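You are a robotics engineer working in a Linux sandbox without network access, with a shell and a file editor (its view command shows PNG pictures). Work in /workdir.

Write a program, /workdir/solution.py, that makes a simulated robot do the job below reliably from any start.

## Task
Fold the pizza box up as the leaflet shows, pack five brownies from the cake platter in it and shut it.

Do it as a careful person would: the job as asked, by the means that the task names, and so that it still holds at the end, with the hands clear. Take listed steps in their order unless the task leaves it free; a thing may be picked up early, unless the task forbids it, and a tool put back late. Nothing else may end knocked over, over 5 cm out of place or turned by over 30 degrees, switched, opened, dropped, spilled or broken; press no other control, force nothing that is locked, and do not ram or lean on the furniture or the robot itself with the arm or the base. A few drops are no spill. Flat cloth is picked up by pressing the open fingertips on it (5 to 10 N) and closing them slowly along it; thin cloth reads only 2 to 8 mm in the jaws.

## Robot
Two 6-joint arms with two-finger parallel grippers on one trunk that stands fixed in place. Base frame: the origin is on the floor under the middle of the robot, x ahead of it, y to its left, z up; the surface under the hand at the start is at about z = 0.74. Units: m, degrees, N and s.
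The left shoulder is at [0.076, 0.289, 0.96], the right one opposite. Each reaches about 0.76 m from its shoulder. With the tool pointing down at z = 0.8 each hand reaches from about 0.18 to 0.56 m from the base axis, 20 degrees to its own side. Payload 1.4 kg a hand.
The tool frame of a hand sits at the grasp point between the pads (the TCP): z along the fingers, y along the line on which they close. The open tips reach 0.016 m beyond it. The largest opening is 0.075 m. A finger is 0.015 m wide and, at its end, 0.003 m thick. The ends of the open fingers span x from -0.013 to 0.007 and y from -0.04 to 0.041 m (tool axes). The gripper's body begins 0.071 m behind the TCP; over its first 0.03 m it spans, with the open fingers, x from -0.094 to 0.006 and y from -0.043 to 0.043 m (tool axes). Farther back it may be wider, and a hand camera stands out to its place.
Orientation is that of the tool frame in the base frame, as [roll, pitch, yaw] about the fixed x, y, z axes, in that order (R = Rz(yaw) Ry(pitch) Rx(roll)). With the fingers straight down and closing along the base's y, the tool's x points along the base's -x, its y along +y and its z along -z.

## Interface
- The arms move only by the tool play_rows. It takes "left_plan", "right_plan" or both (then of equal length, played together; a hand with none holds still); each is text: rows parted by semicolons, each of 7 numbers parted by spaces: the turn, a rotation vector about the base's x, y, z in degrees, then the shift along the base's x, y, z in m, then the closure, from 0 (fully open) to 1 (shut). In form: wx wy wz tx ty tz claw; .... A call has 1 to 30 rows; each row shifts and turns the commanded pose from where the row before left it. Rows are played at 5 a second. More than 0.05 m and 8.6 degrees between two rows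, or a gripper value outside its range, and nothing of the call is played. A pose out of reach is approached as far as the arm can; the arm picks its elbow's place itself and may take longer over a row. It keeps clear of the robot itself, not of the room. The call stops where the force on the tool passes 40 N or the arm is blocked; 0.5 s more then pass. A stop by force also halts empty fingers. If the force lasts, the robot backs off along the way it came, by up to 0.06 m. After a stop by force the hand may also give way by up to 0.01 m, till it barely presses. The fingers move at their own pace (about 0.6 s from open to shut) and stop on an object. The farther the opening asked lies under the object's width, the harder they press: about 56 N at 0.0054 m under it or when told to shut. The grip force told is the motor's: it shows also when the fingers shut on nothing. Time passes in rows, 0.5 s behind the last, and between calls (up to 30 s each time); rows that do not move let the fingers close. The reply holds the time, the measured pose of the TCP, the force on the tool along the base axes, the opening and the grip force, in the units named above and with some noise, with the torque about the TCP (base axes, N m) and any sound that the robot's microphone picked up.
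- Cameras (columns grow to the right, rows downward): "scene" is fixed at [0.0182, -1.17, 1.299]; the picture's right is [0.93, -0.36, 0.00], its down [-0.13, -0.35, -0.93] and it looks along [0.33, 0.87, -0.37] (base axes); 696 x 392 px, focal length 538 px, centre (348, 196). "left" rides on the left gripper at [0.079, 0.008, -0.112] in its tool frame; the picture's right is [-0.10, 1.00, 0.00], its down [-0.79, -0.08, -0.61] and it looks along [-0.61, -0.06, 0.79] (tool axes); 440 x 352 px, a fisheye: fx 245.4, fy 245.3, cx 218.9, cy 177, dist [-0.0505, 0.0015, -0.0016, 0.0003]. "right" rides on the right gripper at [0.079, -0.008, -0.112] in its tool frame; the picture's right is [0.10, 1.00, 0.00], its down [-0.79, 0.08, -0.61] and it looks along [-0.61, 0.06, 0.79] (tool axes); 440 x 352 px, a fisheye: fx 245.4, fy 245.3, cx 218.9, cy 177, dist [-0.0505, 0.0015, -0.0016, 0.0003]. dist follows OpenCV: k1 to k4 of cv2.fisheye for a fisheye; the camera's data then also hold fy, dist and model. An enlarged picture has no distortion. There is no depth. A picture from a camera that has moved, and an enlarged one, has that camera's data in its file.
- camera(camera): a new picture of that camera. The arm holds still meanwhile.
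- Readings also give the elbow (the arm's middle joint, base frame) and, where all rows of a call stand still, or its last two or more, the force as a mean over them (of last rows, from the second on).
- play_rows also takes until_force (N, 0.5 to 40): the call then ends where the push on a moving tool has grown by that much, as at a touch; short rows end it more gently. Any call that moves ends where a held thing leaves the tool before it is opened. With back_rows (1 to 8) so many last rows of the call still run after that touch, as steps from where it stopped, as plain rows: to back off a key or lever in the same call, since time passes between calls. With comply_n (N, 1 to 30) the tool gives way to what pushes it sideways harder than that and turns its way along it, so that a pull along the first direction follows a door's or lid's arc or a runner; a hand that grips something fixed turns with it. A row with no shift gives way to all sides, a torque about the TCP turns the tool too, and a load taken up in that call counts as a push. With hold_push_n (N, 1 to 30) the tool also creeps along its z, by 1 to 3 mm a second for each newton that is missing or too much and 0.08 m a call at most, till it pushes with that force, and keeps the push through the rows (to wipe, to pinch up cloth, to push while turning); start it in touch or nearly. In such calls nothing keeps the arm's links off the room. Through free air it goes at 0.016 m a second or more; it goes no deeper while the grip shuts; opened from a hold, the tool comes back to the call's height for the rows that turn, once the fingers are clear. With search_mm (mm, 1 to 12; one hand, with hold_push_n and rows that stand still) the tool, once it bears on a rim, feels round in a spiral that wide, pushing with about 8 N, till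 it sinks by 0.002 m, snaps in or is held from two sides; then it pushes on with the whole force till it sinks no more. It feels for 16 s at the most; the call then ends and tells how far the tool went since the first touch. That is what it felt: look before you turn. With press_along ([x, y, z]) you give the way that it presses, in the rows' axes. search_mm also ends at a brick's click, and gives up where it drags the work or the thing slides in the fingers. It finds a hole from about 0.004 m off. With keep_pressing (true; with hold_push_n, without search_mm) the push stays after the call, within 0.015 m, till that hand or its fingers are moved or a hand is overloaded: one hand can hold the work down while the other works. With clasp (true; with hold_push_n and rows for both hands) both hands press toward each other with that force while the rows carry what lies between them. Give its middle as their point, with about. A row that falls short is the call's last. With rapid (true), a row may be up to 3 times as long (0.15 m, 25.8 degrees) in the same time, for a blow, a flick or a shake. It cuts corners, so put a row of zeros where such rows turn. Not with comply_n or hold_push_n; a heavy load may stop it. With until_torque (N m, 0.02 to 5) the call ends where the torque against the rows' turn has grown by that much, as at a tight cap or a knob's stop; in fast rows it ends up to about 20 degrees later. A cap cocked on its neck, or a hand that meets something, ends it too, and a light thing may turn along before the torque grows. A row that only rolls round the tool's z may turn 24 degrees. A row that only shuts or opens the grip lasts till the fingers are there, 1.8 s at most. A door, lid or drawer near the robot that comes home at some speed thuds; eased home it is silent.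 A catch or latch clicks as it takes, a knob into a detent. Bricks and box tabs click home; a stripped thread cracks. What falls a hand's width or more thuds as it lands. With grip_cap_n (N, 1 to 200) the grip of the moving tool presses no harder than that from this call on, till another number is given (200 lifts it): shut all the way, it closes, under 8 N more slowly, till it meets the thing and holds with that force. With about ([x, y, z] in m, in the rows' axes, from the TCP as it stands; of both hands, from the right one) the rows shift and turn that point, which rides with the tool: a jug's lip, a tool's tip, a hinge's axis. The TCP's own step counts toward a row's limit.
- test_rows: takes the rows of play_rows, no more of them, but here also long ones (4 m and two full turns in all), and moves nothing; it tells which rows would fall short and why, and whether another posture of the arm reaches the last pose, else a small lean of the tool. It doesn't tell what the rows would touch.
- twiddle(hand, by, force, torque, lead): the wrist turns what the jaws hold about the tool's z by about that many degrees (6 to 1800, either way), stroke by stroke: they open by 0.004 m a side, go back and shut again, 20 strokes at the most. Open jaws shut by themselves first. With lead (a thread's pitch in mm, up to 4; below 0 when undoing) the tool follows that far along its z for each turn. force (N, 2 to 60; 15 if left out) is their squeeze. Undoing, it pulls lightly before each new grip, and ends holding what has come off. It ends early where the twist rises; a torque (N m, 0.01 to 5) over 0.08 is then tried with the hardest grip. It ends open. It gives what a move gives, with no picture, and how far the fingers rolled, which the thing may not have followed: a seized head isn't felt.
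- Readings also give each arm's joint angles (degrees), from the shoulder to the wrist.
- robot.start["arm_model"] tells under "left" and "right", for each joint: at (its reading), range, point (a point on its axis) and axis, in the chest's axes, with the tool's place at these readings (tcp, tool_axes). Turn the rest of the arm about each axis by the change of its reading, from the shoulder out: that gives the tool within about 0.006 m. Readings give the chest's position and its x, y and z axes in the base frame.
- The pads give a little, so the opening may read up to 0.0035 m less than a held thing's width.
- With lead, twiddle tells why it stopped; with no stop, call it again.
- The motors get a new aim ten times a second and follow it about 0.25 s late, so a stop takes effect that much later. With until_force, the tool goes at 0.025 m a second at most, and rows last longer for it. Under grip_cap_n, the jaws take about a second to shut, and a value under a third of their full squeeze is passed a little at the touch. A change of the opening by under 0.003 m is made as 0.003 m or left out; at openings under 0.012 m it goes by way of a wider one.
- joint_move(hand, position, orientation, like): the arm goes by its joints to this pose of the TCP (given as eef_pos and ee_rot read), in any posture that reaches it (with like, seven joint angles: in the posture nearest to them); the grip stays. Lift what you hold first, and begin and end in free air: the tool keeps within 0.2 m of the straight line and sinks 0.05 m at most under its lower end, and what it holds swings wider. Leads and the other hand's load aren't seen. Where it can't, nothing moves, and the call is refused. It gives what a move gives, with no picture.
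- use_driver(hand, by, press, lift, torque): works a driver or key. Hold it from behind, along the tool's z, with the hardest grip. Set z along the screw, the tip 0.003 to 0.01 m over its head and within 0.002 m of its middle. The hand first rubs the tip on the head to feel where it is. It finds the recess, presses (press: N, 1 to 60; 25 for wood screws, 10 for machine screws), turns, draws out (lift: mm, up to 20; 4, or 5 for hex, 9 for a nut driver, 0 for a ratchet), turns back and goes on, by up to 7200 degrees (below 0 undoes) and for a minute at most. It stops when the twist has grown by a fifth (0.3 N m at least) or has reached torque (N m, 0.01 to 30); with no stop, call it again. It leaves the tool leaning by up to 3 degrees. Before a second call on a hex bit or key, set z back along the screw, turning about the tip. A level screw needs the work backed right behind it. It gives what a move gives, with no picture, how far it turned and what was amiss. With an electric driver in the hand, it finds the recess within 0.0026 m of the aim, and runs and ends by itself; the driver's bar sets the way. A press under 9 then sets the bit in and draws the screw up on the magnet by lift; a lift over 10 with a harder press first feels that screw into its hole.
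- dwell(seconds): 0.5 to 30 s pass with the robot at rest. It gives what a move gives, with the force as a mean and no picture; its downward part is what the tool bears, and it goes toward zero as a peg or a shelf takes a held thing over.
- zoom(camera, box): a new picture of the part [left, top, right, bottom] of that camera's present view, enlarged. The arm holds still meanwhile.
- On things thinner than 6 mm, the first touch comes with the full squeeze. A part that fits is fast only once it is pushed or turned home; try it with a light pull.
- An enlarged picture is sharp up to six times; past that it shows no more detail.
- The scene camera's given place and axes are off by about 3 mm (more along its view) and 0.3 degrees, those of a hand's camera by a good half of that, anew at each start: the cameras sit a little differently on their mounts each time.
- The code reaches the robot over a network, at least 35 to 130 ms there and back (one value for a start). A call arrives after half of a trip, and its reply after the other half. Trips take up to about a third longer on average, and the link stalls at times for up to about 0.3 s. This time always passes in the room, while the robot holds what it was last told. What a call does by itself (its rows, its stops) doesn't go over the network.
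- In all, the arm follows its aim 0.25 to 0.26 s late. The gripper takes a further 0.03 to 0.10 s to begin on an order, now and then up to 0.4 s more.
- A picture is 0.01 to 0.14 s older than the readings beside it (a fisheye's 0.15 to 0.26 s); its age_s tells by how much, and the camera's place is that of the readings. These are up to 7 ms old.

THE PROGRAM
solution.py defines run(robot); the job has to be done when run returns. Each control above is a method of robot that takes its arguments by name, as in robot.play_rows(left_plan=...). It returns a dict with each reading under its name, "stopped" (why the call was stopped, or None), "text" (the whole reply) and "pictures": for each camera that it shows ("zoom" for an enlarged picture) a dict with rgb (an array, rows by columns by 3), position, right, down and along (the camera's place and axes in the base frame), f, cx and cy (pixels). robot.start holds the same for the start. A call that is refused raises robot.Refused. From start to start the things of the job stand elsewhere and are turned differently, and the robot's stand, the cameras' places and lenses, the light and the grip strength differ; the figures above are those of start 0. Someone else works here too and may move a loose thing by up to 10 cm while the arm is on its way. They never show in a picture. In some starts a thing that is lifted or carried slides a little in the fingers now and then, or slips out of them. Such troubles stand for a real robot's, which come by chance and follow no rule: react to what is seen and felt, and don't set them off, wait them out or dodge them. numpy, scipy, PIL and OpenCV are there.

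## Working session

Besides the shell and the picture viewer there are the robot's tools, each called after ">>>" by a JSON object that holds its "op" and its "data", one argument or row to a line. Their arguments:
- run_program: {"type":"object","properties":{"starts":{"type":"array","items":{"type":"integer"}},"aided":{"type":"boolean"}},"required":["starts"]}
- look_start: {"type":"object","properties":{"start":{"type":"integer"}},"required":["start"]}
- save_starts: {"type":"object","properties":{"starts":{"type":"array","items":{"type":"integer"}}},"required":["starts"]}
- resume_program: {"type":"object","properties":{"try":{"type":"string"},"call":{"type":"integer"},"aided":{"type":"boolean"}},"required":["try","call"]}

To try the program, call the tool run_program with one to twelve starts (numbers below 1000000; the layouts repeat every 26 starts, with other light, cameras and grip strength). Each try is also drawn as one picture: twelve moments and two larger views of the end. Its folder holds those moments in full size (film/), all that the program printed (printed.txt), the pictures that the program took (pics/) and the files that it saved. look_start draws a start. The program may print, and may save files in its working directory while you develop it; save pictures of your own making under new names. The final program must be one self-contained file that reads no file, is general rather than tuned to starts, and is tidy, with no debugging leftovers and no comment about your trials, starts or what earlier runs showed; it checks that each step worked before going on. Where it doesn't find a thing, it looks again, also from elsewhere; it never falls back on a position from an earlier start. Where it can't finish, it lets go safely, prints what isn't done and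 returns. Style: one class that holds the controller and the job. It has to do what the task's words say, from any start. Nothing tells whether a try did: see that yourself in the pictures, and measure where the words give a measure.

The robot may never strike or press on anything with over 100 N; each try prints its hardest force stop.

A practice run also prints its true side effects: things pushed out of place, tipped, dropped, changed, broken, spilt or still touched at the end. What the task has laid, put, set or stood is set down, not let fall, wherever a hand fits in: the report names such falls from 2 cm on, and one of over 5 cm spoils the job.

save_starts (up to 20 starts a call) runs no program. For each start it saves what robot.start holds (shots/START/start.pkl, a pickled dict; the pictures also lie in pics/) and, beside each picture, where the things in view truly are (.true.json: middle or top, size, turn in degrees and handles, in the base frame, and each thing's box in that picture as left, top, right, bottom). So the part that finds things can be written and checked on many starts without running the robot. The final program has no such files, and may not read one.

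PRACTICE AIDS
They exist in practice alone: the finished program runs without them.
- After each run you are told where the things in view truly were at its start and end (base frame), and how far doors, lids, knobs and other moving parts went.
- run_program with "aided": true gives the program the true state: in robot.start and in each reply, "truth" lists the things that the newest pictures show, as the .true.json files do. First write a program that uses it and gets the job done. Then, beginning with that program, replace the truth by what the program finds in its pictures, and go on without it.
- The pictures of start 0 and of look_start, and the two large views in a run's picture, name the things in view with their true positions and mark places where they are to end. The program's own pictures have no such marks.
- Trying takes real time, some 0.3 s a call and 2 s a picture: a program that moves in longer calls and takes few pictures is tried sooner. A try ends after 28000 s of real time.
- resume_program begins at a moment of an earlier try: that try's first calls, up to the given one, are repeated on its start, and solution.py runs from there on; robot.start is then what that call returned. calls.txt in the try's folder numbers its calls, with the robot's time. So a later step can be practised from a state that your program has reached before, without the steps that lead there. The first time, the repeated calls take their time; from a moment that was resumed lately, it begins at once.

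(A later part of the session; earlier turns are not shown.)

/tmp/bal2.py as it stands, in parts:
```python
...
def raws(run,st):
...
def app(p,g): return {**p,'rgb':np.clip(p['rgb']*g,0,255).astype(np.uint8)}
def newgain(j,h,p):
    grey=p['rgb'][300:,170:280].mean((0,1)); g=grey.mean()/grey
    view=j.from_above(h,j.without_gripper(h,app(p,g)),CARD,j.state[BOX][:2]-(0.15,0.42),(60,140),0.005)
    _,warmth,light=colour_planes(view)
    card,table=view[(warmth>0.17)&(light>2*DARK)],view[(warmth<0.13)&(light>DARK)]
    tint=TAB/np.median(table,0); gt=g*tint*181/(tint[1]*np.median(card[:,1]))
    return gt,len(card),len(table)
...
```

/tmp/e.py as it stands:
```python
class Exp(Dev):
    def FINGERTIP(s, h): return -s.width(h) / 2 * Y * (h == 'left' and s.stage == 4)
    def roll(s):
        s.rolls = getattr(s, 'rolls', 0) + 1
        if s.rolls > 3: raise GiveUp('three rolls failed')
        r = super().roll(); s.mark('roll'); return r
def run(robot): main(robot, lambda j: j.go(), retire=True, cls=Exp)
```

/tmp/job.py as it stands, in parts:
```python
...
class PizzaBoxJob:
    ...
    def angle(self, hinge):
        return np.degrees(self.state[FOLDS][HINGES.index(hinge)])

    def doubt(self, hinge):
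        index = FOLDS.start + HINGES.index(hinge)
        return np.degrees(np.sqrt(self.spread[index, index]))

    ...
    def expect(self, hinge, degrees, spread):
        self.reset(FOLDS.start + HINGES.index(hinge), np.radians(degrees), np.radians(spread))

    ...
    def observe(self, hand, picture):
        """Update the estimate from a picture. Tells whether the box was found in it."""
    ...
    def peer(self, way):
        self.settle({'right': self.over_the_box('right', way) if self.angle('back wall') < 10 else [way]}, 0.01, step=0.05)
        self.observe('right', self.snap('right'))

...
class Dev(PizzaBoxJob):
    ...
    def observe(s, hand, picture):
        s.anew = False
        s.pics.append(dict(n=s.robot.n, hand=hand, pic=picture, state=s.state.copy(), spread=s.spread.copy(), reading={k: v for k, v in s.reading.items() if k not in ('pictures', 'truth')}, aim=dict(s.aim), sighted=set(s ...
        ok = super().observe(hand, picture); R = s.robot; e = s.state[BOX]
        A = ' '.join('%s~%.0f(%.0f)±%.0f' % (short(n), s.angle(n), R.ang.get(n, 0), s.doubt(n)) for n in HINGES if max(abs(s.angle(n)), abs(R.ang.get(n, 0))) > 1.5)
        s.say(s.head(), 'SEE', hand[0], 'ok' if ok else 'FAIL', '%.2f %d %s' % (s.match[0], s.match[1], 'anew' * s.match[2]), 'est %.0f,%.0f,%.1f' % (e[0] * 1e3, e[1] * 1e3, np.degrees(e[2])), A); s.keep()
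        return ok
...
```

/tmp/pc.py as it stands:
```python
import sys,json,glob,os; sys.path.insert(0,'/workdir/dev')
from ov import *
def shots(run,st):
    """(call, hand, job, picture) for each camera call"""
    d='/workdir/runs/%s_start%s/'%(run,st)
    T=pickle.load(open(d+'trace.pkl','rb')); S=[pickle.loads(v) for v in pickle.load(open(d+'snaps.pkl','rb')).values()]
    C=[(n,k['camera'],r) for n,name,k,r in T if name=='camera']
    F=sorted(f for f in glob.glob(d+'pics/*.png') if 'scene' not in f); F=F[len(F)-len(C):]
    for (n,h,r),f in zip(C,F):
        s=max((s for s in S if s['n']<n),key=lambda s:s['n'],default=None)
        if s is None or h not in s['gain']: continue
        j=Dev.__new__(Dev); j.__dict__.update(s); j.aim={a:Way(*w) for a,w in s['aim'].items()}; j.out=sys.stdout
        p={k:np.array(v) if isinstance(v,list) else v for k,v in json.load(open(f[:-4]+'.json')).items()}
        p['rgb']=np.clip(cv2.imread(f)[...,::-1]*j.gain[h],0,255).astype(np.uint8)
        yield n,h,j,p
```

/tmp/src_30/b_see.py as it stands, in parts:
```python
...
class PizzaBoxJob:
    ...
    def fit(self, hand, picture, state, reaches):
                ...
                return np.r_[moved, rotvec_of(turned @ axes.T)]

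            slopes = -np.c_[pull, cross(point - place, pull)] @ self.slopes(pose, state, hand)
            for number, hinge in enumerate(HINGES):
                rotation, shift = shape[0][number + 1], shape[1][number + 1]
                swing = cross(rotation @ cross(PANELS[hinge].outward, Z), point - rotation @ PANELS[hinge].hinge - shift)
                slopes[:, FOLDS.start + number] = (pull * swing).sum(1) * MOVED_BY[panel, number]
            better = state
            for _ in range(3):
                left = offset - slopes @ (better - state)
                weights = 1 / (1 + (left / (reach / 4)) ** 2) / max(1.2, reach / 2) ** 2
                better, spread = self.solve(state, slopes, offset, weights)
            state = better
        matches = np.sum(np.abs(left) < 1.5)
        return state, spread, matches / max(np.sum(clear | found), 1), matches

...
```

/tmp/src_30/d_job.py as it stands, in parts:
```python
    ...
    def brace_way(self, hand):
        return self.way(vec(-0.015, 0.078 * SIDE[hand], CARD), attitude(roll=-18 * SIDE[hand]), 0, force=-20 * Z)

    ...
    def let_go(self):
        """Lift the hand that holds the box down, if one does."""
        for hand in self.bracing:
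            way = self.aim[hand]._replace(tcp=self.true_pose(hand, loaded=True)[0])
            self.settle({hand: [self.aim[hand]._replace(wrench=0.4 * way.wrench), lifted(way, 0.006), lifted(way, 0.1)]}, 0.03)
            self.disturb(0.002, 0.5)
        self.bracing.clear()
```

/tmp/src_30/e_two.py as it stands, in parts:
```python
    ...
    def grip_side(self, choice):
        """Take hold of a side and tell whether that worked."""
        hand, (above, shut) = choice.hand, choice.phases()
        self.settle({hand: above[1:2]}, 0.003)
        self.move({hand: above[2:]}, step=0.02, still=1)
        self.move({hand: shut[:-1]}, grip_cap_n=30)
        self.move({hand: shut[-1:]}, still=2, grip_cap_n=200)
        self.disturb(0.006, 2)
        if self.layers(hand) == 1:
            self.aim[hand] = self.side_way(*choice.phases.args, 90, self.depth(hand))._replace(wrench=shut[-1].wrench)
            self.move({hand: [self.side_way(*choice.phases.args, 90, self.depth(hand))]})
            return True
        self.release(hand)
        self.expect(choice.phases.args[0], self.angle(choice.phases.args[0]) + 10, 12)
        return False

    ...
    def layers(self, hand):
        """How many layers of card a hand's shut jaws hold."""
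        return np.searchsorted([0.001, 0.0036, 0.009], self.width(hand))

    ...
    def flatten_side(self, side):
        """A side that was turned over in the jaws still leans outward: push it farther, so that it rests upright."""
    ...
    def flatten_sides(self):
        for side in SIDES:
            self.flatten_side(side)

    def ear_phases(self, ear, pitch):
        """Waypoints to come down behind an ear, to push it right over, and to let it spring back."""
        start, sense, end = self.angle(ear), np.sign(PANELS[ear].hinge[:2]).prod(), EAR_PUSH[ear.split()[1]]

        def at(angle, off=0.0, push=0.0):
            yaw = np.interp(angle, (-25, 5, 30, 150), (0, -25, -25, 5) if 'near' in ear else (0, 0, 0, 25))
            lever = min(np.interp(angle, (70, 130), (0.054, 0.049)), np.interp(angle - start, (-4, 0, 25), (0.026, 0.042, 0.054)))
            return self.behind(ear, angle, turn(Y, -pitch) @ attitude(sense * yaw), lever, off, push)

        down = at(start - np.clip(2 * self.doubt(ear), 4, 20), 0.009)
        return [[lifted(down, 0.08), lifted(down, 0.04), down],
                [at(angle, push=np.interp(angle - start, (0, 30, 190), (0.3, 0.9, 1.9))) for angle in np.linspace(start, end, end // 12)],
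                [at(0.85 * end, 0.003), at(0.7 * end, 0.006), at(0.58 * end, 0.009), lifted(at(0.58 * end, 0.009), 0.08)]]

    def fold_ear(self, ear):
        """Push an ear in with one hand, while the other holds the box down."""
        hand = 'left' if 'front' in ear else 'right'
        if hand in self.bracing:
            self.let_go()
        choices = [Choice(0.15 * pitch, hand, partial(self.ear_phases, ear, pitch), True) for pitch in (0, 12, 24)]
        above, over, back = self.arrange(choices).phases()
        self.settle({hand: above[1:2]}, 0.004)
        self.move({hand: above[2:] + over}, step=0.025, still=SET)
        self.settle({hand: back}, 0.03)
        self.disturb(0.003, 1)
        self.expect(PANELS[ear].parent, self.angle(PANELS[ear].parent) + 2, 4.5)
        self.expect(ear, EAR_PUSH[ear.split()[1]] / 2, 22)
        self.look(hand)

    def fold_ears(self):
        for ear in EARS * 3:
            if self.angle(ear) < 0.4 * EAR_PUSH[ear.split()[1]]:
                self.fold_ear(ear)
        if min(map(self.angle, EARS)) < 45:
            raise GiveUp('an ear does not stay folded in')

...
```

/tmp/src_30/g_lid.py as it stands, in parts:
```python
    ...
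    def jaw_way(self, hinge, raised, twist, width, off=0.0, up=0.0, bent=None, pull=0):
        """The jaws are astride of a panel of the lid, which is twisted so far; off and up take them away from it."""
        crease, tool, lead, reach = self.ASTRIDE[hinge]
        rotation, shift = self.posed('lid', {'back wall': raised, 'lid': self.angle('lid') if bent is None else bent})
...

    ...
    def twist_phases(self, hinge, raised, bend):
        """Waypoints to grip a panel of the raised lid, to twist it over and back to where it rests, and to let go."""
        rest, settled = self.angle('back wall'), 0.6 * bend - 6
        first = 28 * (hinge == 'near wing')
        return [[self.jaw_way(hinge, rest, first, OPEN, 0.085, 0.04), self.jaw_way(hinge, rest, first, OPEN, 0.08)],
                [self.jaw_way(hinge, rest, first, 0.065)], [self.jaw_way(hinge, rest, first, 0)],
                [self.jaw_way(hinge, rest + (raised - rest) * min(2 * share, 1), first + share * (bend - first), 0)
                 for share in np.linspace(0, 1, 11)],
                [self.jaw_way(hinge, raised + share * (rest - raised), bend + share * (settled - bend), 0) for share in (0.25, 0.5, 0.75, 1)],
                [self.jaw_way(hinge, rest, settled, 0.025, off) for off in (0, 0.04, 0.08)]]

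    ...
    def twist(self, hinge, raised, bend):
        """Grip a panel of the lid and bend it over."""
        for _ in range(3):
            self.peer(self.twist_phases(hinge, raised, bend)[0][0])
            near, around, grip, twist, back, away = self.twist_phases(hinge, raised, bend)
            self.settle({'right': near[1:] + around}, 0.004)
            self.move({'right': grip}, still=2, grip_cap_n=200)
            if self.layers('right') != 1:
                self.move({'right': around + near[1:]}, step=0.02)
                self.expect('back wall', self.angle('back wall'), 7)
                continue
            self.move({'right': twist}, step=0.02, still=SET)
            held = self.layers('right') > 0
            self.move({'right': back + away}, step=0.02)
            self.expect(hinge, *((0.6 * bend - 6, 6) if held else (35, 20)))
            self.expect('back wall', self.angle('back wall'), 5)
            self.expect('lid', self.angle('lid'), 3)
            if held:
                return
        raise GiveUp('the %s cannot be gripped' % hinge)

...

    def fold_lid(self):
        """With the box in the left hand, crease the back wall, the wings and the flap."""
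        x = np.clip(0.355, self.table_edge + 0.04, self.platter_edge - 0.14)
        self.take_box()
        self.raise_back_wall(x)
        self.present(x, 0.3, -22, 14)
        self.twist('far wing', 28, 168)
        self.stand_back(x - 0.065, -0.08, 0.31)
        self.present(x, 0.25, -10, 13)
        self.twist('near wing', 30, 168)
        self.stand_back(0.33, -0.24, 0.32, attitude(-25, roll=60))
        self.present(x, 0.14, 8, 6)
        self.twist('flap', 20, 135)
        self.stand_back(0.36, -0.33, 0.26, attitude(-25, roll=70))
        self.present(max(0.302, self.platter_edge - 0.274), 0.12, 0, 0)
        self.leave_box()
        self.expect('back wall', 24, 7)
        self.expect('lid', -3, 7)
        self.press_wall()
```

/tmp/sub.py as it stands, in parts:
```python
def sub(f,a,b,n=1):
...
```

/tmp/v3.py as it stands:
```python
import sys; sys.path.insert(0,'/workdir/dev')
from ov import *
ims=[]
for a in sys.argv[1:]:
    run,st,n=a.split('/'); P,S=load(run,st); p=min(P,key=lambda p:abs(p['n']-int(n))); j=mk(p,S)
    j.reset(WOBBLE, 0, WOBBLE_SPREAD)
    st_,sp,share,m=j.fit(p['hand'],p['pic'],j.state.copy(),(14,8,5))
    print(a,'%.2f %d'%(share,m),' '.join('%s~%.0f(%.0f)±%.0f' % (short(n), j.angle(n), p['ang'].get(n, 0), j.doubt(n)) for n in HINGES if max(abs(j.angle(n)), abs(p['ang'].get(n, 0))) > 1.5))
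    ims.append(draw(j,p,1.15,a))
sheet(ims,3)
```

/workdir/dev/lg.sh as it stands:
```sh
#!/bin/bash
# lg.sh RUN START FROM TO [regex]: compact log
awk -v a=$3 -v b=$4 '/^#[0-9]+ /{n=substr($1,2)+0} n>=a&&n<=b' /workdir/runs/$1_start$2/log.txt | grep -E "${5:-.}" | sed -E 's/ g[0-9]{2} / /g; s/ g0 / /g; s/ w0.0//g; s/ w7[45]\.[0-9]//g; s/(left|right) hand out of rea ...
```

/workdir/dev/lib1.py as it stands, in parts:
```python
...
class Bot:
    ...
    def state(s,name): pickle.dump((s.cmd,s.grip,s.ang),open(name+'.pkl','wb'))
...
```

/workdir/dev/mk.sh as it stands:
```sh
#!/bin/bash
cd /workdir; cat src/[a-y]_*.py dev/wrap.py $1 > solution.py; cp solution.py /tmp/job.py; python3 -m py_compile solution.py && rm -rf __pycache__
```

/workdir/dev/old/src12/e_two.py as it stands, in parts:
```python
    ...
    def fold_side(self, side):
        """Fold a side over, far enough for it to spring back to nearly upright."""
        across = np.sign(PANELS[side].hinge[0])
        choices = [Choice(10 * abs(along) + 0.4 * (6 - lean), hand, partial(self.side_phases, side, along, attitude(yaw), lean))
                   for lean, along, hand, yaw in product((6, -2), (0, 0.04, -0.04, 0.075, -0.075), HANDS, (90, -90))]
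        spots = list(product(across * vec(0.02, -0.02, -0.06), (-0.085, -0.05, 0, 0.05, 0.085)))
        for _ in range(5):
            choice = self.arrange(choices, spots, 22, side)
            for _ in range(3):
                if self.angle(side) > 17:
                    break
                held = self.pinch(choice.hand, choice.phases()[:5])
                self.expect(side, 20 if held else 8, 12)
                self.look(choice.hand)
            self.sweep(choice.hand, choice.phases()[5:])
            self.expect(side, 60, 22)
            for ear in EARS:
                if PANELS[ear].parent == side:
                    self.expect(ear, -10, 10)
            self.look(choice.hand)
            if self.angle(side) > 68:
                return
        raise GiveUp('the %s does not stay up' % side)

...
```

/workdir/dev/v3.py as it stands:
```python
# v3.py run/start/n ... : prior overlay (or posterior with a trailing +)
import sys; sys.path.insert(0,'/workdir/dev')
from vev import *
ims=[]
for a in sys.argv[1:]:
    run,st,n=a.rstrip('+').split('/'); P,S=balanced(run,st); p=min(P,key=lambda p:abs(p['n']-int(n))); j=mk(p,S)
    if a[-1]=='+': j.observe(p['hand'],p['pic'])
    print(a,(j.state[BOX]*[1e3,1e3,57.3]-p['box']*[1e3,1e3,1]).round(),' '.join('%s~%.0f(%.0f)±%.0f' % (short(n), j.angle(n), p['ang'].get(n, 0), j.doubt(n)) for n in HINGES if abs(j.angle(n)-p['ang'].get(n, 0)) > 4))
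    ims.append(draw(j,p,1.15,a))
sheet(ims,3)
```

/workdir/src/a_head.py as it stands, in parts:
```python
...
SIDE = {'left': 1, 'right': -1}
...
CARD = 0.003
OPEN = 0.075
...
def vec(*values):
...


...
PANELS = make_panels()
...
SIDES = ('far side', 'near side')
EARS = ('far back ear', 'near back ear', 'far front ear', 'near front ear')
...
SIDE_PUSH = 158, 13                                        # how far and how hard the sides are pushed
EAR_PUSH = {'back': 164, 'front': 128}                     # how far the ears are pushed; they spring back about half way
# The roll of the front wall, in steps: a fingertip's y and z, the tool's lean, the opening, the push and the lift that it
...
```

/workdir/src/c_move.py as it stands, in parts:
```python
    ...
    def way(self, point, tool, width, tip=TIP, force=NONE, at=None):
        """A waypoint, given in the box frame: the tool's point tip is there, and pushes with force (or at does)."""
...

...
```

```bash
cd /workdir; for r in "097 61" "095 61" "097 64" "097 79"; do set -- $r; a=$(grep -m1 "MARK stage5" runs/$1_start$2/log.txt | grep -oE '#[0-9]+' | tr -d '#'); echo == $r; W=200 dev/lg.sh $1 $2 $((a+6)) $((a+22)) "raise|present|hold_st|stand_back" | head -14; done
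```

```text
== 097 61
#207 raise_bac B384,12,0.0 fS=91 nBE=90 |r -18,-335,250 F2,-0,-0 
#208 present B360,182,0.0 tilt31 |l -18,97,20 w8.7 F-1,-1,-1 
#209 present B360,182,0.0 tilt32 |l -18,96,22 w8.7 F0,0,-1 
#210 hold_stil B358,182,-1.0 tilt32 |l -20,101,12 w8.7 F0,-1,1 
#211 raise_bac L=-2 |r -18,-348,-60 F0,-1,-0 
#212 raise_bac B359,164,0.0 tilt1 L=14 |l -19,100,11 w8.7 F-1,2,1 |r -18,-291,142 F-0,-3,1 
#213 hold_stil B359,165,0.0 tilt1 |l -17,102,11 w8.7 F2,-1,13 
#214 raise_bac B359,166,1.0 L=93 |r -22,-61,180 F-1,-2,1 
#215 raise_bac L=37 |r -20,-373,93 F0,1,-1 
#217 raise_bac SEE r ok 0.87 111 est 349,153,-0.2 FW~90(90)±2 WT~90(87)±3 IW~89(94)±3 BW~41(0)±2 L~-1(37)±2 fS~92(91)±2 fFE~90(90)±3 fBE~99(97)±3 nS~88(90)±2 nFE~90(90)±3 nBE~99(90)±4
#218 present B364,305,-21.0 tilt14 IW=94 WT=86 BW=6 |l -18,96,19 w8.7 F-0,-0,-1 
#219 present B362,308,-22.0 tilt14 |l -20,98,20 w8.7 F0,1,-1 
#220 present B365,308,-22.0 tilt14 |l -16,98,25 w8.7 F0,0,-2 
#221 hold_stil B365,305,-22.0 tilt15 |l -16,98,12 w8.7 F0,0,0 
== 095 61
#204 raise_bac B383,10,-2.0 fS=89 nBE=93 |r -8,-332,251 F-0,-1,-1 
#205 present B362,181,0.0 tilt31 |l -17,99,20 w8.7 F0,-1,-2 
#206 present B360,182,0.0 tilt31 |l -19,99,22 w8.7 F-0,1,-1 
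#207 present B362,181,0.0 tilt32 |l -17,96,23 w8.7 F0,1,-1 
#208 hold_stil B360,180,0.0 tilt32 |l -20,98,13 w8.7 F0,-1,-0 
#209 raise_bac L=-2 |r -22,-348,-61 F0,-1,-0 
#210 raise_bac B359,159,0.0 tilt3 L=13 |l -21,96,13 w8.7 F-2,2,-0 |r -20,-291,143 F0,-1,0 
#211 hold_stil B360,161,0.0 tilt2 |l -18,97,12 w8.7 F1,-2,14 
#212 raise_bac B360,161,0.0 tilt1 L=16 |r -22,-61,181 F-1,-3,1 
#213 raise_bac B360,161,0.0 L=2 |r -20,-405,109 F-0,1,1 
#215 raise_bac SEE r ok 0.77 120 est 352,153,0.1 FW~91(90)±2 WT~89(87)±3 IW~89(93)±3 BW~34(0)±2 fS~91(89)±2 fFE~90(90)±3 fBE~100(97)±3 nS~89(89)±2 nFE~90(90)±3 nBE~107(93)±6
#216 present B367,303,-22.0 tilt14 IW=94 WT=86 BW=28 |l -17,95,23 w8.7 F-1,-1,-1 
#217 hold_stil B365,304,-22.0 tilt14 |l -17,99,13 w8.7 F1,0,3 
== 097 64
#205 raise_bac B381,21,1.0 fS=89 nBE=79 |r 16,-336,248 F-0,-1,0 
#206 present B379,189,3.0 tilt30 |l -17,99,21 w8.8 F0,-1,-1 
#207 present B377,189,3.0 tilt31 |l -19,98,23 w8.8 F0,0,-1 
#208 present B380,189,3.0 tilt32 |l -16,96,24 w8.8 F-0,0,-1 
#209 hold_stil B380,185,3.0 tilt33 |l -17,97,12 w8.8 F1,-1,2 
#210 raise_bac B379,185,3.0 tilt33 L=-2 |r -14,-350,-63 F-1,-0,1 
#211 raise_bac |r -23,-345,-66 F1,-1,0 
#212 raise_bac |r -23,-345,-63 F0,2,-1 
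#213 raise_bac B379,165,3.0 tilt3 FW=90 FL=1 L=16 |l -19,95,14 w8.8 F-0,0,2 |r -22,-292,135 F0,-2,0 
#214 hold_stil B379,164,3.0 tilt3 |l -16,95,14 w8.8 F1,-1,15 
#215 raise_bac B379,165,3.0 tilt1 L=102 |r -24,-62,173 F-0,-2,0 
#216 raise_bac B379,165,3.0 L=42 |r -29,-371,88 F0,1,-0 
#218 raise_bac SEE r ok 0.80 114 est 363,166,1.1 FW~91(90)±2 WT~89(84)±3 IW~90(96)±3 BW~39(0)±1 L~-1(42)±2 fS~89(89)±2 fFE~89(90)±3 fBE~103(101)±3 nS~89(89)±2 nFE~89(90)±3 nBE~87(80)±5
#219 present B377,308,-19.0 tilt15 IW=97 WT=84 BW=4 |l -16,95,22 w8.8 F-1,-0,-1 
== 097 79
#203 raise_bac B386,7,2.0 fS=90 nBE=90 |r -13,-324,247 F1,-1,1 
#204 present B371,185,1.0 tilt31 |l -19,100,21 w8.7 F-1,0,0 
#205 present |l -18,98,20 w8.7 F-0,1,-0 
#206 present B370,183,1.0 tilt32 |l -18,97,22 w8.7 F0,2,-1 
#207 hold_stil B373,182,2.0 tilt32 |l -17,99,13 w8.7 F-0,1,-0 
#208 raise_bac B372,182,2.0 tilt32 L=-2 |r -21,-347,-62 F-1,-0,-0 
#209 raise_bac B371,162,2.0 tilt3 L=13 |l -19,97,13 w8.7 F0,1,1 |r -22,-291,139 F-2,-1,1 
#210 hold_stil B371,162,2.0 tilt2 |l -18,98,12 w8.7 F0,-1,12 
#211 raise_bac B371,162,2.0 tilt1 L=17 |r -21,-60,179 F0,-2,0 
#212 raise_bac B371,162,2.0 L=2 |r -23,-371,90 F-0,1,0 
#214 raise_bac SEE r ok 0.93 153 est 357,163,1.0 FW~90(90)±2 WT~89(84)±3 IW~90(96)±3 BW~32(0)±1 fS~91(90)±2 fFE~89(90)±3 fBE~100(96)±3 nS~90(90)±2 nFE~89(90)±3 nBE~101(90)±4
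#215 present B374,307,-21.0 tilt14 IW=97 WT=84 |l -16,96,23 w8.7 F-1,-1,-1 
#216 hold_stil |l -15,99,15 w8.7 F2,-0,3 
```

```bash
cd /workdir; for d in runs/09[567]_*; do echo -n "$(basename $d | sed s/_start/_/) "; grep -E "flatten_side[^|]*SEE" $d/log.txt | awk '{o=""; for(i=1;i<=NF;i++) if ((NR==1 && $i ~ /^f[BF]E~/)||(NR==2 && $i ~ /^n[BF]E~/)) o=o" "$i; printf "%s |", o}' | sed -E 's/±[0-9]+//g; s/[fn][BF]E~//g'; echo; done | paste - - | cut -c1-160; grep -n "^EARS\|^SIDES\|^WALL" src/a_head.py; for r in "097 80" "097 79"; do set -- $r; W=150 dev/lg.sh $1 $2 225 262 "twist|peer" | head -24; done
```

```text
095_52 	095_53 
095_54 	095_55 
095_56 	095_57 
095_58 	095_59 
095_60 	095_61 
095_62 	095_63 
096_64 	096_65 
096_66 	096_67 
096_68 	096_69 
096_70 	096_71 
096_73 	096_74 
096_75 	096_76 
097_61 	097_63 
097_64 	097_68 
097_71 	097_77 
097_78 	097_79 
097_80 	097_81 
097_82 	097_84 
214:SIDES = ('far side', 'near side')
215:EARS = ('far back ear', 'near back ear', 'far front ear', 'near front ear')
219:WALL = ('front wall', 'wall top', 'inner wall')
225:WALL_X = -48
#226 twist B345,308,-21.0 tilt15 fW=157 FL=-17 L=-8 |r 66,-285,100 w2.9 F2,1,1 
#227 twist B345,309,-21.0 tilt15 FL=-6 fW=92 |r 84,-310,193 w25.0 F-1,-1,-2 
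#231 peer B344,257,-9.0 tilt13 nW=1 |r -151,-313,201 F1,-1,-1 
#232 peer SEE r ok 0.92 253 est 363,254,-9.9 FW~90(90)±2 WT~87(83)±3 IW~91(98)±4 BW~30(0)±2 L~-2(-8)±2 FL~-0(-6)±0 fS~90(91)±1 fFE~87(90)±3 fBE~101(97
#233 twist L=-2 |r -121,-275,112 w65.5 F0,-0,1 
#234 twist B345,257,-9.0 tilt13 nW=10 |r -120,-273,107 w8.0 g8 F-0,-1,-0 
#235 twist nW=-0 |r -149,-332,158 w72.8 F1,1,0 
#236 peer |r -152,-317,195 w72.8 F-0,-1,-1 
#237 peer SEE r ok 0.93 270 est 365,254,-9.9 FW~90(90)±2 WT~86(83)±3 IW~91(98)±4 BW~32(0)±2 FL~-0(-6)±0 fS~90(91)±1 fFE~86(90)±3 fBE~101(97)±4 fW~95(9
#238 twist B344,257,-9.0 tilt13 L=-1 |r -122,-269,121 w65.8 F-1,-1,0 
#239 twist B345,257,-8.0 tilt13 nW=7 |r -122,-268,118 w8.7 g5 F-1,-1,1 
#240 twist B345,256,-8.0 tilt13 nW=1 |r -149,-324,170 w72.7 F1,0,-0 
#241 peer |r -151,-308,205 w72.7 F-0,-1,-1 
#242 peer SEE r ok 0.91 278 est 366,254,-9.9 FW~90(90)±2 WT~84(83)±3 IW~92(98)±4 BW~33(0)±1 FL~-0(-6)±0 fS~90(91)±1 fFE~86(90)±3 fBE~101(97)±4 fW~95(9
#243 twist |r -120,-268,124 w65.5 F-0,-0,1 
#244 twist B346,256,-8.0 tilt13 nW=14 |r -120,-268,119 w6.5 F-0,-2,-0 
#245 twist nW=-1 |r -149,-321,173 w72.5 F0,-0,-1 
#228 peer B374,258,-9.0 tilt13 |r -151,-309,202 F1,-0,-0 
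#229 peer SEE r ok 0.72 201 est 365,259,-10.2 FW~91(90)±2 WT~87(83)±3 IW~91(98)±4 BW~37(0)±2 FL~0(-8)±0 fS~89(90)±2 fFE~87(90)±3 fBE~100(96)±4 fW~95(9
#230 twist B374,257,-9.0 tilt13 |r -120,-256,135 w65.0 F-0,-1,1 
#231 twist |r -121,-255,132 F-1,1,1 
#232 twist |r -148,-305,187 F0,0,0 
#233 peer |r -150,-284,221 F1,-1,-1 
#234 peer SEE r ok 0.86 251 est 366,261,-10.3 FW~92(90)±2 WT~86(83)±3 IW~91(98)±4 BW~43(0)±2 FL~0(-8)±0 fS~89(90)±1 fFE~87(90)±3 fBE~100(96)±4 fW~95(9
#235 twist B373,257,-9.0 tilt13 |r -120,-240,147 w65.0 F-0,-1,-1 
#236 twist |r -121,-239,148 F-0,1,0 
#237 twist |r -149,-281,207 F-0,-1,-1 
#238 peer |r -150,-257,241 F-0,-2,-2 
#239 peer SEE r ok 0.87 276 est 368,261,-10.1 FW~92(90)±1 WT~85(83)±3 IW~92(98)±4 BW~26(0)±1 FL~0(-8)±0 fS~88(90)±1 fFE~88(90)±2 fBE~100(96)±4 fW~95(9
#240 twist B373,256,-9.0 tilt13 |r -121,-274,102 w65.0 F-0,-0,-0 
#241 twist |r -121,-275,104 w65.0 F-0,1,0 
#242 twist B372,256,-9.0 tilt13 nW=26 |r -120,-276,105 w2.5 F1,0,-1 
#244 twist B372,255,-9.0 tilt13 IW=98 WT=82 nW=156 L=-1 FL=-27 |r -63,-275,103 w3.4 F-1,-1,-1 
#245 twist B373,253,-9.0 tilt14 FL=-13 nW=92 L=0 |r -87,-316,180 w24.9 F-0,0,0 
#249 peer |r -34,-382,188 F0,-0,0 
#250 peer SEE r ok 0.80 131 est 352,141,8.8 FW~92(90)±2 WT~84(82)±4 IW~92(99)±4 BW~25(0)±2 FL~0(-13)±0 fS~88(90)±1 fFE~88(90)±3 fBE~100(96)±4 fW~91(94
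#251 twist |r 3,-333,114 w65.0 F-0,0,0 
#252 twist B373,145,9.0 tilt5 FL=0 |r 2,-335,114 w2.2 F1,1,1 
#254 twist B373,143,9.0 tilt5 IW=100 FL=134 WT=81 L=2 |r 2,-312,93 w2.2 F-1,-1,-0 
#255 twist B374,143,9.0 tilt5 FL=76 |r -32,-303,191 w25.2 F1,1,-0 
```

```bash
cd /workdir; python3 dev/v3.py 097/79/229+ 097/79/234+ 097/79/239+ 097/80/232+ 097/80/237+ 097/78/$(grep -E "peer.*SEE" runs/097_start78/log.txt | sed -n 2p | grep -oE '^#[0-9]+' | tr -d '#')+ ; for d in runs/09[567]_*; do echo -n "$(basename $d | sed s/_start/_/) "; awk '/MARK stage5/{on=1} /MARK stage6/{on=0} on' $d/log.txt | grep -E "SEE r|twist" | awk '/SEE r/{match($0,/BW~-?[0-9]+/); printf "[%s] ", substr($0,RSTART+3,RLENGTH-3); k=0; next} {k++; if(match($0,/ w[0-9]\.[0-9] g[0-9]+/) && !seen[NR-k]++) printf "%s ", substr($0,RSTART+1,RLENGTH-1)}'; echo; done | cut -c1-170
```

```text
097/79/229+ [-9.  1. -1.] WT~87(83)±3 IW~91(98)±4 BW~37(0)±2 FL~0(-8)±0 nBE~102(90)±5
097/79/234+ [-8.  4. -1.] IW~91(98)±4 BW~43(0)±2 FL~0(-8)±0 nBE~102(90)±5
097/79/239+ [-5.  4. -1.] IW~92(98)±4 BW~26(0)±1 FL~0(-8)±0 nBE~103(90)±5
097/80/232+ [19. -3. -1.] IW~91(98)±4 BW~30(0)±2 L~-2(-8)±2 FL~-0(-6)±0
097/80/237+ [20. -3. -1.] IW~91(98)±4 BW~32(0)±2 FL~-0(-6)±0
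097/78/223+ [ 4. -0. -1.] WT~87(83)±3 IW~91(98)±4 BW~39(0)±2 FL~-0(-8)±0
095_52 [34] [33] w1.9 g56 [29] w2.3 g24 [28] w2.3 g35 
095_53 [33] [32] w2.0 g56 [29] w2.4 g24 [28] w2.0 g56 
095_54 [31] [32] w2.2 g50 [30] w2.2 g50 [29] w2.2 g31 
095_55 [34] [32] w2.0 g58 [30] w2.5 g27 [28] w2.0 g58 
095_56 [34] [32] w2.2 g53 [30] w2.5 g23 [29] w2.2 g53 
095_57 [32] [30] w2.1 g50 [27] w2.5 g24 [26] w2.1 g50 
095_58 [31] [30] w1.9 g60 [26] w2.3 g26 [27] w1.9 g60 
095_59 [34] [32] w1.9 g54 [29] w2.5 g24 [29] w1.9 g54 
095_60 [34] [33] w2.2 g55 [29] w7.2 g9 [31] w2.4 g25 [30] w2.2 g55 
095_61 [34] [32] w2.1 g60 [27] w8.5 g7 [29] w2.3 g37 [30] w2.1 g59 
095_62 [33] [33] w2.0 g56 [30] w2.1 g56 [28] w2.1 g56 
095_63 
096_64 [31] [31] w2.0 g51 [29] w2.4 g20 [30] w2.0 g51 
096_65 [34] [33] w2.1 g55 [29] w2.4 g23 [27] w2.1 g56 
096_66 [31] [31] w1.9 g58 [29] w2.3 g58 [28] w1.9 g58 
096_67 [31] [30] w1.9 g53 [29] w2.6 g24 [27] w2.4 g28 
096_68 [35] [34] w2.0 g60 [27] w2.4 g23 [27] w2.0 g60 
096_69 [33] [31] w1.9 g56 [28] w2.4 g24 [27] w1.9 g56 
096_70 [34] [33] w2.2 g54 [28] w8.6 g6 [33] w2.4 g24 [31] w2.0 g54 
096_71 [32] [31] w2.1 g57 [26] w2.1 g57 [27] w2.1 g57 
096_73 [33] [33] w1.9 g56 [29] w2.5 g28 [27] w2.2 g35 
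096_74 [34] [32] w2.0 g60 [29] w2.5 g27 [28] w2.0 g60 
096_75 [33] [33] w2.3 g50 [30] w2.7 g22 [29] w2.3 g32 
096_76 [33] [33] w1.9 g60 [29] w2.2 g33 [29] w2.1 g46 
097_61 [41] [39] w2.3 g60 [27] w7.1 g13 [31] w2.3 g32 [24] w2.1 g60 
097_63 [34] [34] w1.9 g53 [30] w2.2 g53 [29] w1.9 g53 
097_64 [39] [37] w2.4 g52 [31] w2.8 g22 [26] w2.0 g51 
097_68 [34] [33] w2.0 g60 [27] w2.4 g24 [28] w2.0 g60 
097_71 [31] [30] w2.1 g57 [21] w2.5 g24 [22] w2.1 g57 
097_77 [35] [34] w1.9 g50 [30] w2.6 g22 [28] w2.2 g50 
097_78 [33] [32] w1.9 g56 [39] w0.0 g43 [26] w2.4 g24 [27] w2.4 g34 
097_79 [32] [31] w2.0 g56 [37] w0.0 g43 [43] w0.0 g43 [26] w2.5 g25 [25] w2.2 g56 
097_80 [32] [31] w2.1 g50 [30] w8.0 g8 [32] w8.7 g5 [33] w6.5 g12 
097_81 [34] [33] w2.0 g58 [30] w2.0 g58 [29] w2.3 g36 
097_82 
097_84 [31] [31] w2.0 g60 [27] w2.2 g32 [28] w2.0 g60 
```

View /tmp/a.png

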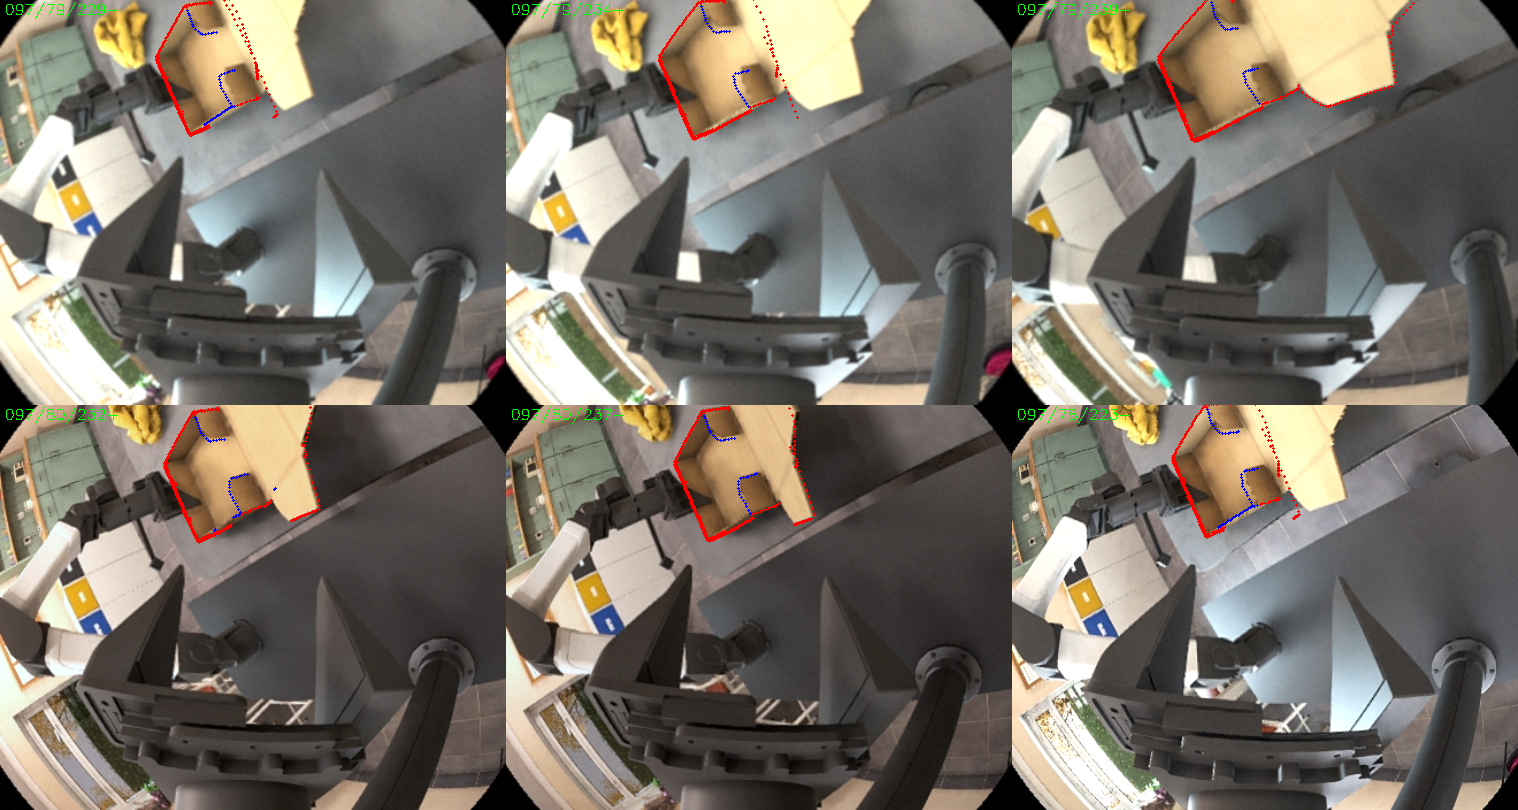

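```bash
cd /workdir; dev/mk.sh /tmp/e.py; cd /tmp; cat > sc1.py <<'E'
from bal2 import *
np.set_printoptions(precision=1,suppress=True,linewidth=200)
def one(a):
    run,st=a; G={}; out=[]
    log=open('/workdir/runs/%s_start%s/log.txt'%(run,st)).read()
    looks=[int(n) for n in re.findall(r'#(\d+) [^|\n]*peer[^|\n]*SEE',log)][1:-1]
    for n,h,j,p,j2 in raws(run,st):
        if n<3: continue
        if h not in G: G[h]=newgain(j,h,p)
        if n in looks:
            o='%s/%s/%d prior %.0f±%.1f'%(run,st,n,j.angle('back wall'),j.doubt('back wall')); k=j.state.copy(),j.spread.copy()
            for g,sp in ((j.gain[h],None),(G[h][0],None),(G[h][0],4.5),(G[h][0],3)):
                j.state,j.spread=k[0].copy(),k[1].copy()
                if sp: j.expect('back wall',j.angle('back wall')-3,sp)
                Job.observe(j,h,app(p,g)); o+=' | %.0f±%.1f L%.0f'%(j.angle('back wall'),j.doubt('back wall'),j.angle('lid'))
            out.append(o)
    return out
if __name__=='__main__':
    A=[(run,int(d.split('start')[1])) for run in sys.argv[1:] for d in sorted(glob.glob('/workdir/runs/%s_*'%run))]
    for o in Pool(8).map(one,A):
        for l in o: print(l)
E
grep -n "^class" job.py; python3 sc1.py 096 097 2>&1 | tail -30
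```

```text
378:class GiveUp(Exception):
406:class PizzaBoxJob:
1911:class Spy:
1926:class Dev(PizzaBoxJob):
2009:class Exp(Dev):
multiprocessing.pool.RemoteTraceback: 
"""
Traceback (most recent call last):
  File "/tmp/sc1.py", line 15, in one
    Job.observe(j,h,app(p,g)); o+=' | %.0f±%.1f L%.0f'%(j.angle('back wall'),j.doubt('back wall'),j.angle('lid'))
    ^^^
NameError: name 'Job' is not defined
"""

The above exception was the direct cause of the following exception:

Traceback (most recent call last):
  File "/tmp/sc1.py", line 20, in <module>
    for o in Pool(8).map(one,A):
             ~~~~~~~~~~~^^^^^^^
NameError: name 'Job' is not defined
```

```bash
cd /tmp; sed -i 's/Job.observe/PizzaBoxJob.observe/' sc1.py; python3 sc1.py 096 097 2>&1 | tail -30
```

```text
096/64/270 prior 31±5.0 | 31±5.0 L0 | 31±5.0 L0 | 28±4.5 L0 | 28±3.0 L0
096/65/289 prior 33±5.0 | 30±2.2 L0 | 29±2.2 L0 | 29±2.2 L1 | 29±1.9 L1
096/66/241 prior 31±5.0 | 30±2.2 L-2 | 30±2.2 L-2 | 30±2.1 L-2 | 29±1.9 L-1
096/67/235 prior 30±5.0 | 28±2.1 L-1 | 28±2.1 L-1 | 28±2.1 L-0 | 28±1.8 L-0
096/68/288 prior 34±5.0 | 27±2.3 L-1 | 27±2.3 L-1 | 27±2.2 L-1 | 28±1.9 L-2
096/69/264 prior 31±5.0 | 29±2.2 L-2 | 28±2.2 L-2 | 28±2.2 L-1 | 28±1.9 L-1
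096/70/274 prior 33±5.0 | 31±2.4 L-2 | 31±2.4 L-2 | 29±2.3 L-2 | 29±2.0 L-3
096/70/279 prior 28±2.0 | 28±1.9 L-1 | 28±1.9 L-1 | 28±2.7 L-0 | 27±2.5 L-0
096/71/222 prior 31±5.0 | 26±2.2 L-1 | 26±2.2 L-1 | 26±2.1 L-0 | 26±1.9 L-1
096/73/280 prior 33±5.0 | 33±2.3 L-1 | 33±2.2 L-1 | 33±2.2 L0 | 32±1.9 L1
096/74/243 prior 32±5.0 | 32±5.0 L-1 | 32±5.0 L-1 | 29±4.5 L-1 | 29±3.0 L-1
096/75/229 prior 33±5.0 | 31±2.2 L-2 | 31±2.2 L-2 | 30±2.2 L-1 | 30±1.9 L-1
096/76/239 prior 33±5.0 | 32±2.5 L-1 | 29±2.6 L-2 | 34±2.2 L-1 | 33±2.0 L0
097/61/236 prior 39±5.0 | 34±2.4 L-3 | 34±2.4 L-3 | 32±2.3 L-3 | 33±2.0 L-4
097/61/242 prior 27±2.0 | 27±1.9 L1 | 27±1.9 L1 | 19±2.0 L0 | 22±2.7 L0
097/63/260 prior 34±5.0 | 34±2.3 L-1 | 34±2.2 L-2 | 34±2.2 L-1 | 33±1.9 L-0
097/64/237 prior 37±5.0 | 34±2.4 L-1 | 34±2.4 L-1 | 33±2.3 L-1 | 33±2.0 L-1
097/68/288 prior 33±5.0 | 27±2.3 L-1 | 27±2.3 L-1 | 27±2.2 L-1 | 28±1.9 L-1
097/71/232 prior 30±5.0 | 24±2.2 L-2 | 24±2.2 L-2 | 24±2.2 L-2 | 25±1.9 L-3
097/77/245 prior 34±5.0 | 32±2.3 L-2 | 32±2.3 L-2 | 30±2.2 L-1 | 30±1.9 L-1
097/78/223 prior 32±5.0 | 31±2.3 L-2 | 31±2.3 L-2 | 30±2.2 L-1 | 30±1.9 L-1
097/78/228 prior 39±2.0 | 39±1.9 L1 | 39±1.9 L1 | 34±3.2 L0 | 35±2.5 L0
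097/79/229 prior 31±5.0 | 33±2.2 L-1 | 33±2.2 L-1 | 32±2.1 L-0 | 31±1.9 L1
097/79/234 prior 37±1.9 | 37±1.8 L-0 | 37±1.8 L-0 | 32±3.1 L-1 | 33±2.5 L-1
097/79/239 prior 43±1.6 | 43±1.6 L-0 | 43±1.6 L0 | 35±3.6 L-0 | 37±2.6 L-0
097/80/232 prior 31±5.0 | 30±2.1 L-2 | 30±2.1 L-1 | 28±4.5 L-2 | 28±3.0 L-2
097/80/237 prior 30±1.9 | 29±1.9 L-1 | 29±1.9 L-1 | 24±4.2 L-2 | 25±2.9 L-2
097/81/225 prior 33±5.0 | 31±2.1 L-1 | 32±2.1 L-1 | 31±2.1 L-0 | 31±1.9 L-0
097/84/232 prior 31±5.0 | 31±2.2 L-2 | 31±2.2 L-2 | 30±2.2 L-1 | 28±2.9 L-1
```

```bash
cd /workdir; python3 -c "
import numpy as np; print(np.degrees(np.sqrt(np.radians(5)**2))>5)"; grep -n "def doubt" -A3 src/b_see.py; cat > /tmp/p2.py <<'E'
exec(open('/tmp/sub.py').read())
# lid
sub('g_lid.py','''        first = 28 * (hinge == 'near wing')
        return [[self.jaw_way(hinge, rest, first, OPEN, 0.085, 0.04),''','''        first, up = (28, 0.075) if hinge == 'near wing' else (0, 0.04)
        return [[self.jaw_way(hinge, rest, first, OPEN, 0.085, up),''')
sub('g_lid.py','''        for _ in range(3):
            self.peer(''','''        for _ in range(5):
            self.peer(''')
sub('g_lid.py','''still=2, grip_cap_n=200)
            if self.layers('right') != 1:''','''still=6, grip_cap_n=200)
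            if not self.layers('right'):''')
sub('g_lid.py','''            self.expect('back wall', self.angle('back wall'), 5)
''','''            self.expect('back wall', self.angle('back wall') - 2, 5.5)
''')
sub('g_lid.py','''    def fold_lid(self):
        """With the box in the left hand, crease the back wall, the wings and the flap."""
        x = np.clip(0.355, self.table_edge + 0.04, self.platter_edge - 0.14)
''','''    def tuck_ears(self):
        """Now that the sides are stiff, push the back ears in farther: the back wall would jam under one that stands out."""
        for ear in EARS[:2]:
            for _ in range(3):
                self.fold_ear(ear, EAR_PUSH['again'])
                if self.angle(ear) > 92:
                    break
        self.let_go()

    def fold_lid(self):
        """With the box in the left hand, crease the back wall, the wings and the flap."""
        x = np.clip(0.355, self.table_edge + 0.04, self.platter_edge - 0.14)
        self.tuck_ears()
''')
sub('a_head.py',"EAR_PUSH = {'back': 164, 'front': 128}                     #","EAR_PUSH = {'back': 164, 'front': 128, 'again': 172}       #")
# ears, sides
sub('e_two.py','''        for side in SIDES:
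            self.flatten_side(side)
''','''        """A side has been pushed far enough if the floor has bent its back ear outward."""
        for side, ear in [*zip(SIDES, EARS)] * 2:
            if self.angle(ear) > -20:
                self.flatten_side(side)
''')
sub('e_two.py','def ear_phases(self, ear, pitch):','def ear_phases(self, ear, end, pitch):')
sub('e_two.py',"start, sense, end = self.angle(ear), np.sign(PANELS[ear].hinge[:2]).prod(), EAR_PUSH[ear.split()[1]]","start, sense = self.angle(ear), np.sign(PANELS[ear].hinge[:2]).prod()")
sub('e_two.py',"push=np.interp(angle - start, (0, 30, 190), (0.3, 0.9, 1.9))) for angle in np.linspace(start, end, end // 12)]","push=np.interp(angle, (start, start + 30, 155), (0.3, 0.9, 1.9))) for angle in np.linspace(start, end, end // 12)]")
sub('e_two.py','''    def fold_ear(self, ear):
        """Push an ear in with one hand,''','''    def fold_ear(self, ear, end):
        """Push an ear in to some angle with one hand,''')
sub('e_two.py','partial(self.ear_phases, ear, pitch)','partial(self.ear_phases, ear, end, pitch)')
sub('e_two.py',"self.expect(ear, EAR_PUSH[ear.split()[1]] / 2, 22)","self.expect(ear, 0.53 * end, 22)")
sub('e_two.py','''            if self.angle(ear) < 0.4 * EAR_PUSH[ear.split()[1]]:
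                self.fold_ear(ear)''','''            end = EAR_PUSH[ear.split()[1]]
            if self.angle(ear) < 0.4 * end:
                self.fold_ear(ear, end)''')
sub('d_job.py','''        return self.way(vec(-0.015, 0.078 * SIDE[hand], CARD),''','''        along = 0.052 if self.angle('front wall') > 70 else 0.078
        return self.way(vec(-0.015, along * SIDE[hand], CARD),''')
E
python3 /tmp/p2.py; for d in runs/09[567]_*; do echo -n "$(basename $d | sed s/_start/_/) "; grep -E "flatten[^|]*SEE" $d/log.txt | awk '{o=""; for(i=1;i<=NF;i++) if ((NR==1 && $i ~ /^fBE~/)||(NR==2 && $i ~ /^nBE~/)) o=o" "$i; printf "%s |", o}' | sed -E 's/[fn][BF]E~//g'; echo; done | paste - - - | cut -c1-160; cat /tmp/l6.py
```

```text
False
81:    def doubt(self, hinge):
82-        index = FOLDS.start + HINGES.index(hinge)
83-        return np.degrees(np.sqrt(self.spread[index, index]))
84-
095_52  -40(-41)±1 | -42(-42)±1 |	095_53  -33(-33)±1 | -41(-41)±1 |	095_54  -41(-42)±1 | -42(-42)±1 |
095_55  -34(-36)±1 | -41(-41)±1 |	095_56  -41(-42)±1 | -40(-41)±2 |	095_57  -33(-34)±1 | -41(-41)±1 |
095_58  -37(-36)±2 | -42(-41)±1 |	095_59  -35(-36)±1 | -40(-42)±2 |	095_60  -34(-34)±1 | -41(-41)±1 |
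095_61  -31(-32)±1 | -41(-41)±1 |	095_62  -32(-33)±1 | -41(-42)±2 |	095_63 
096_64  -33(-34)±1 | -42(-40)±1 |	096_65  -40(-42)±1 | -40(-41)±2 |	096_66  -40(-41)±1 | -41(-42)±1 |
096_67  -41(-42)±1 | -42(-42)±1 |	096_68  -27(-28)±1 | -42(-43)±1 |	096_69  -29(-30)±1 | -38(-39)±1 |
096_70  -38(-38)±1 | -43(-42)±1 |	096_71  -33(-34)±1 | -41(-41)±1 |	096_73  -36(-37)±1 | -39(-41)±2 |
096_74  -36(-35)±2 | -42(-43)±1 |	096_75  -34(-35)±1 | -41(-42)±2 |	096_76  -34(-35)±1 | -39(-41)±2 |
097_61  -33(-34)±1 | -41(-41)±1 |	097_63  -40(-41)±1 | -40(-40)±1 |	097_64  -39(-40)±1 | -14(-12)±2 |
097_68  -33(-34)±1 | -42(-42)±1 |	097_71  -34(-35)±1 | -42(-42)±1 |	097_77  -37(-39)±1 | -37(-42)±2 |
097_78  -34(-36)±1 | -41(-41)±1 |	097_79  -33(-34)±1 | -41(-41)±1 |	097_80  -37(-37)±1 | -41(-41)±1 |
097_81  -38(-39)±1 | -42(-42)±1 |	097_82 	097_84  -38(-38)±2 | -39(-41)±2 |
exec(open('/workdir/dev/rep/lab.py').read())
def f(seed):
    j=setup(seed,(.37,0,0),dict(fS=(92,91),nS=(92,91),fFE=(85,90),nFE=(85,90),fBE=(85,85),nBE=(85,85),FW=(90,90),WT=(90,90),IW=(90,90)),log='/tmp/rep/l%d.txt'%seed)
    j.stage=5; t=time.time()
    try: j.go()
    except GiveUp as e: return 'GIVEUP %s'%e
    except Exception: return traceback.format_exc()[-600:]
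    return ' '.join('%s%.0f'%(short(n),a) for n,a in j.w.angles().items())+' t%.0f real%.0f'%(j.w.t,time.time()-t)
def g(seed):
    j=setup(seed,(.37,0,0),dict(fS=(92,91),nS=(92,91),fFE=(85,90),nFE=(85,90),fBE=(85,85),nBE=(85,85),FW=(90,90),WT=(90,90),IW=(90,90)),log='/tmp/rep/l%d.txt'%seed,blind=False)
    j.stage=5; t=time.time()
    try: j.go()
    except GiveUp as e: return 'GIVEUP %s'%e
    except Exception: return traceback.format_exc()[-600:]
    return ' '.join('%s%.0f'%(short(n),a) for n,a in j.w.angles().items())+' t%.0f real%.0f'%(j.w.t,time.time()-t)
for r in pmap(g,(1,4)): print(r)
```

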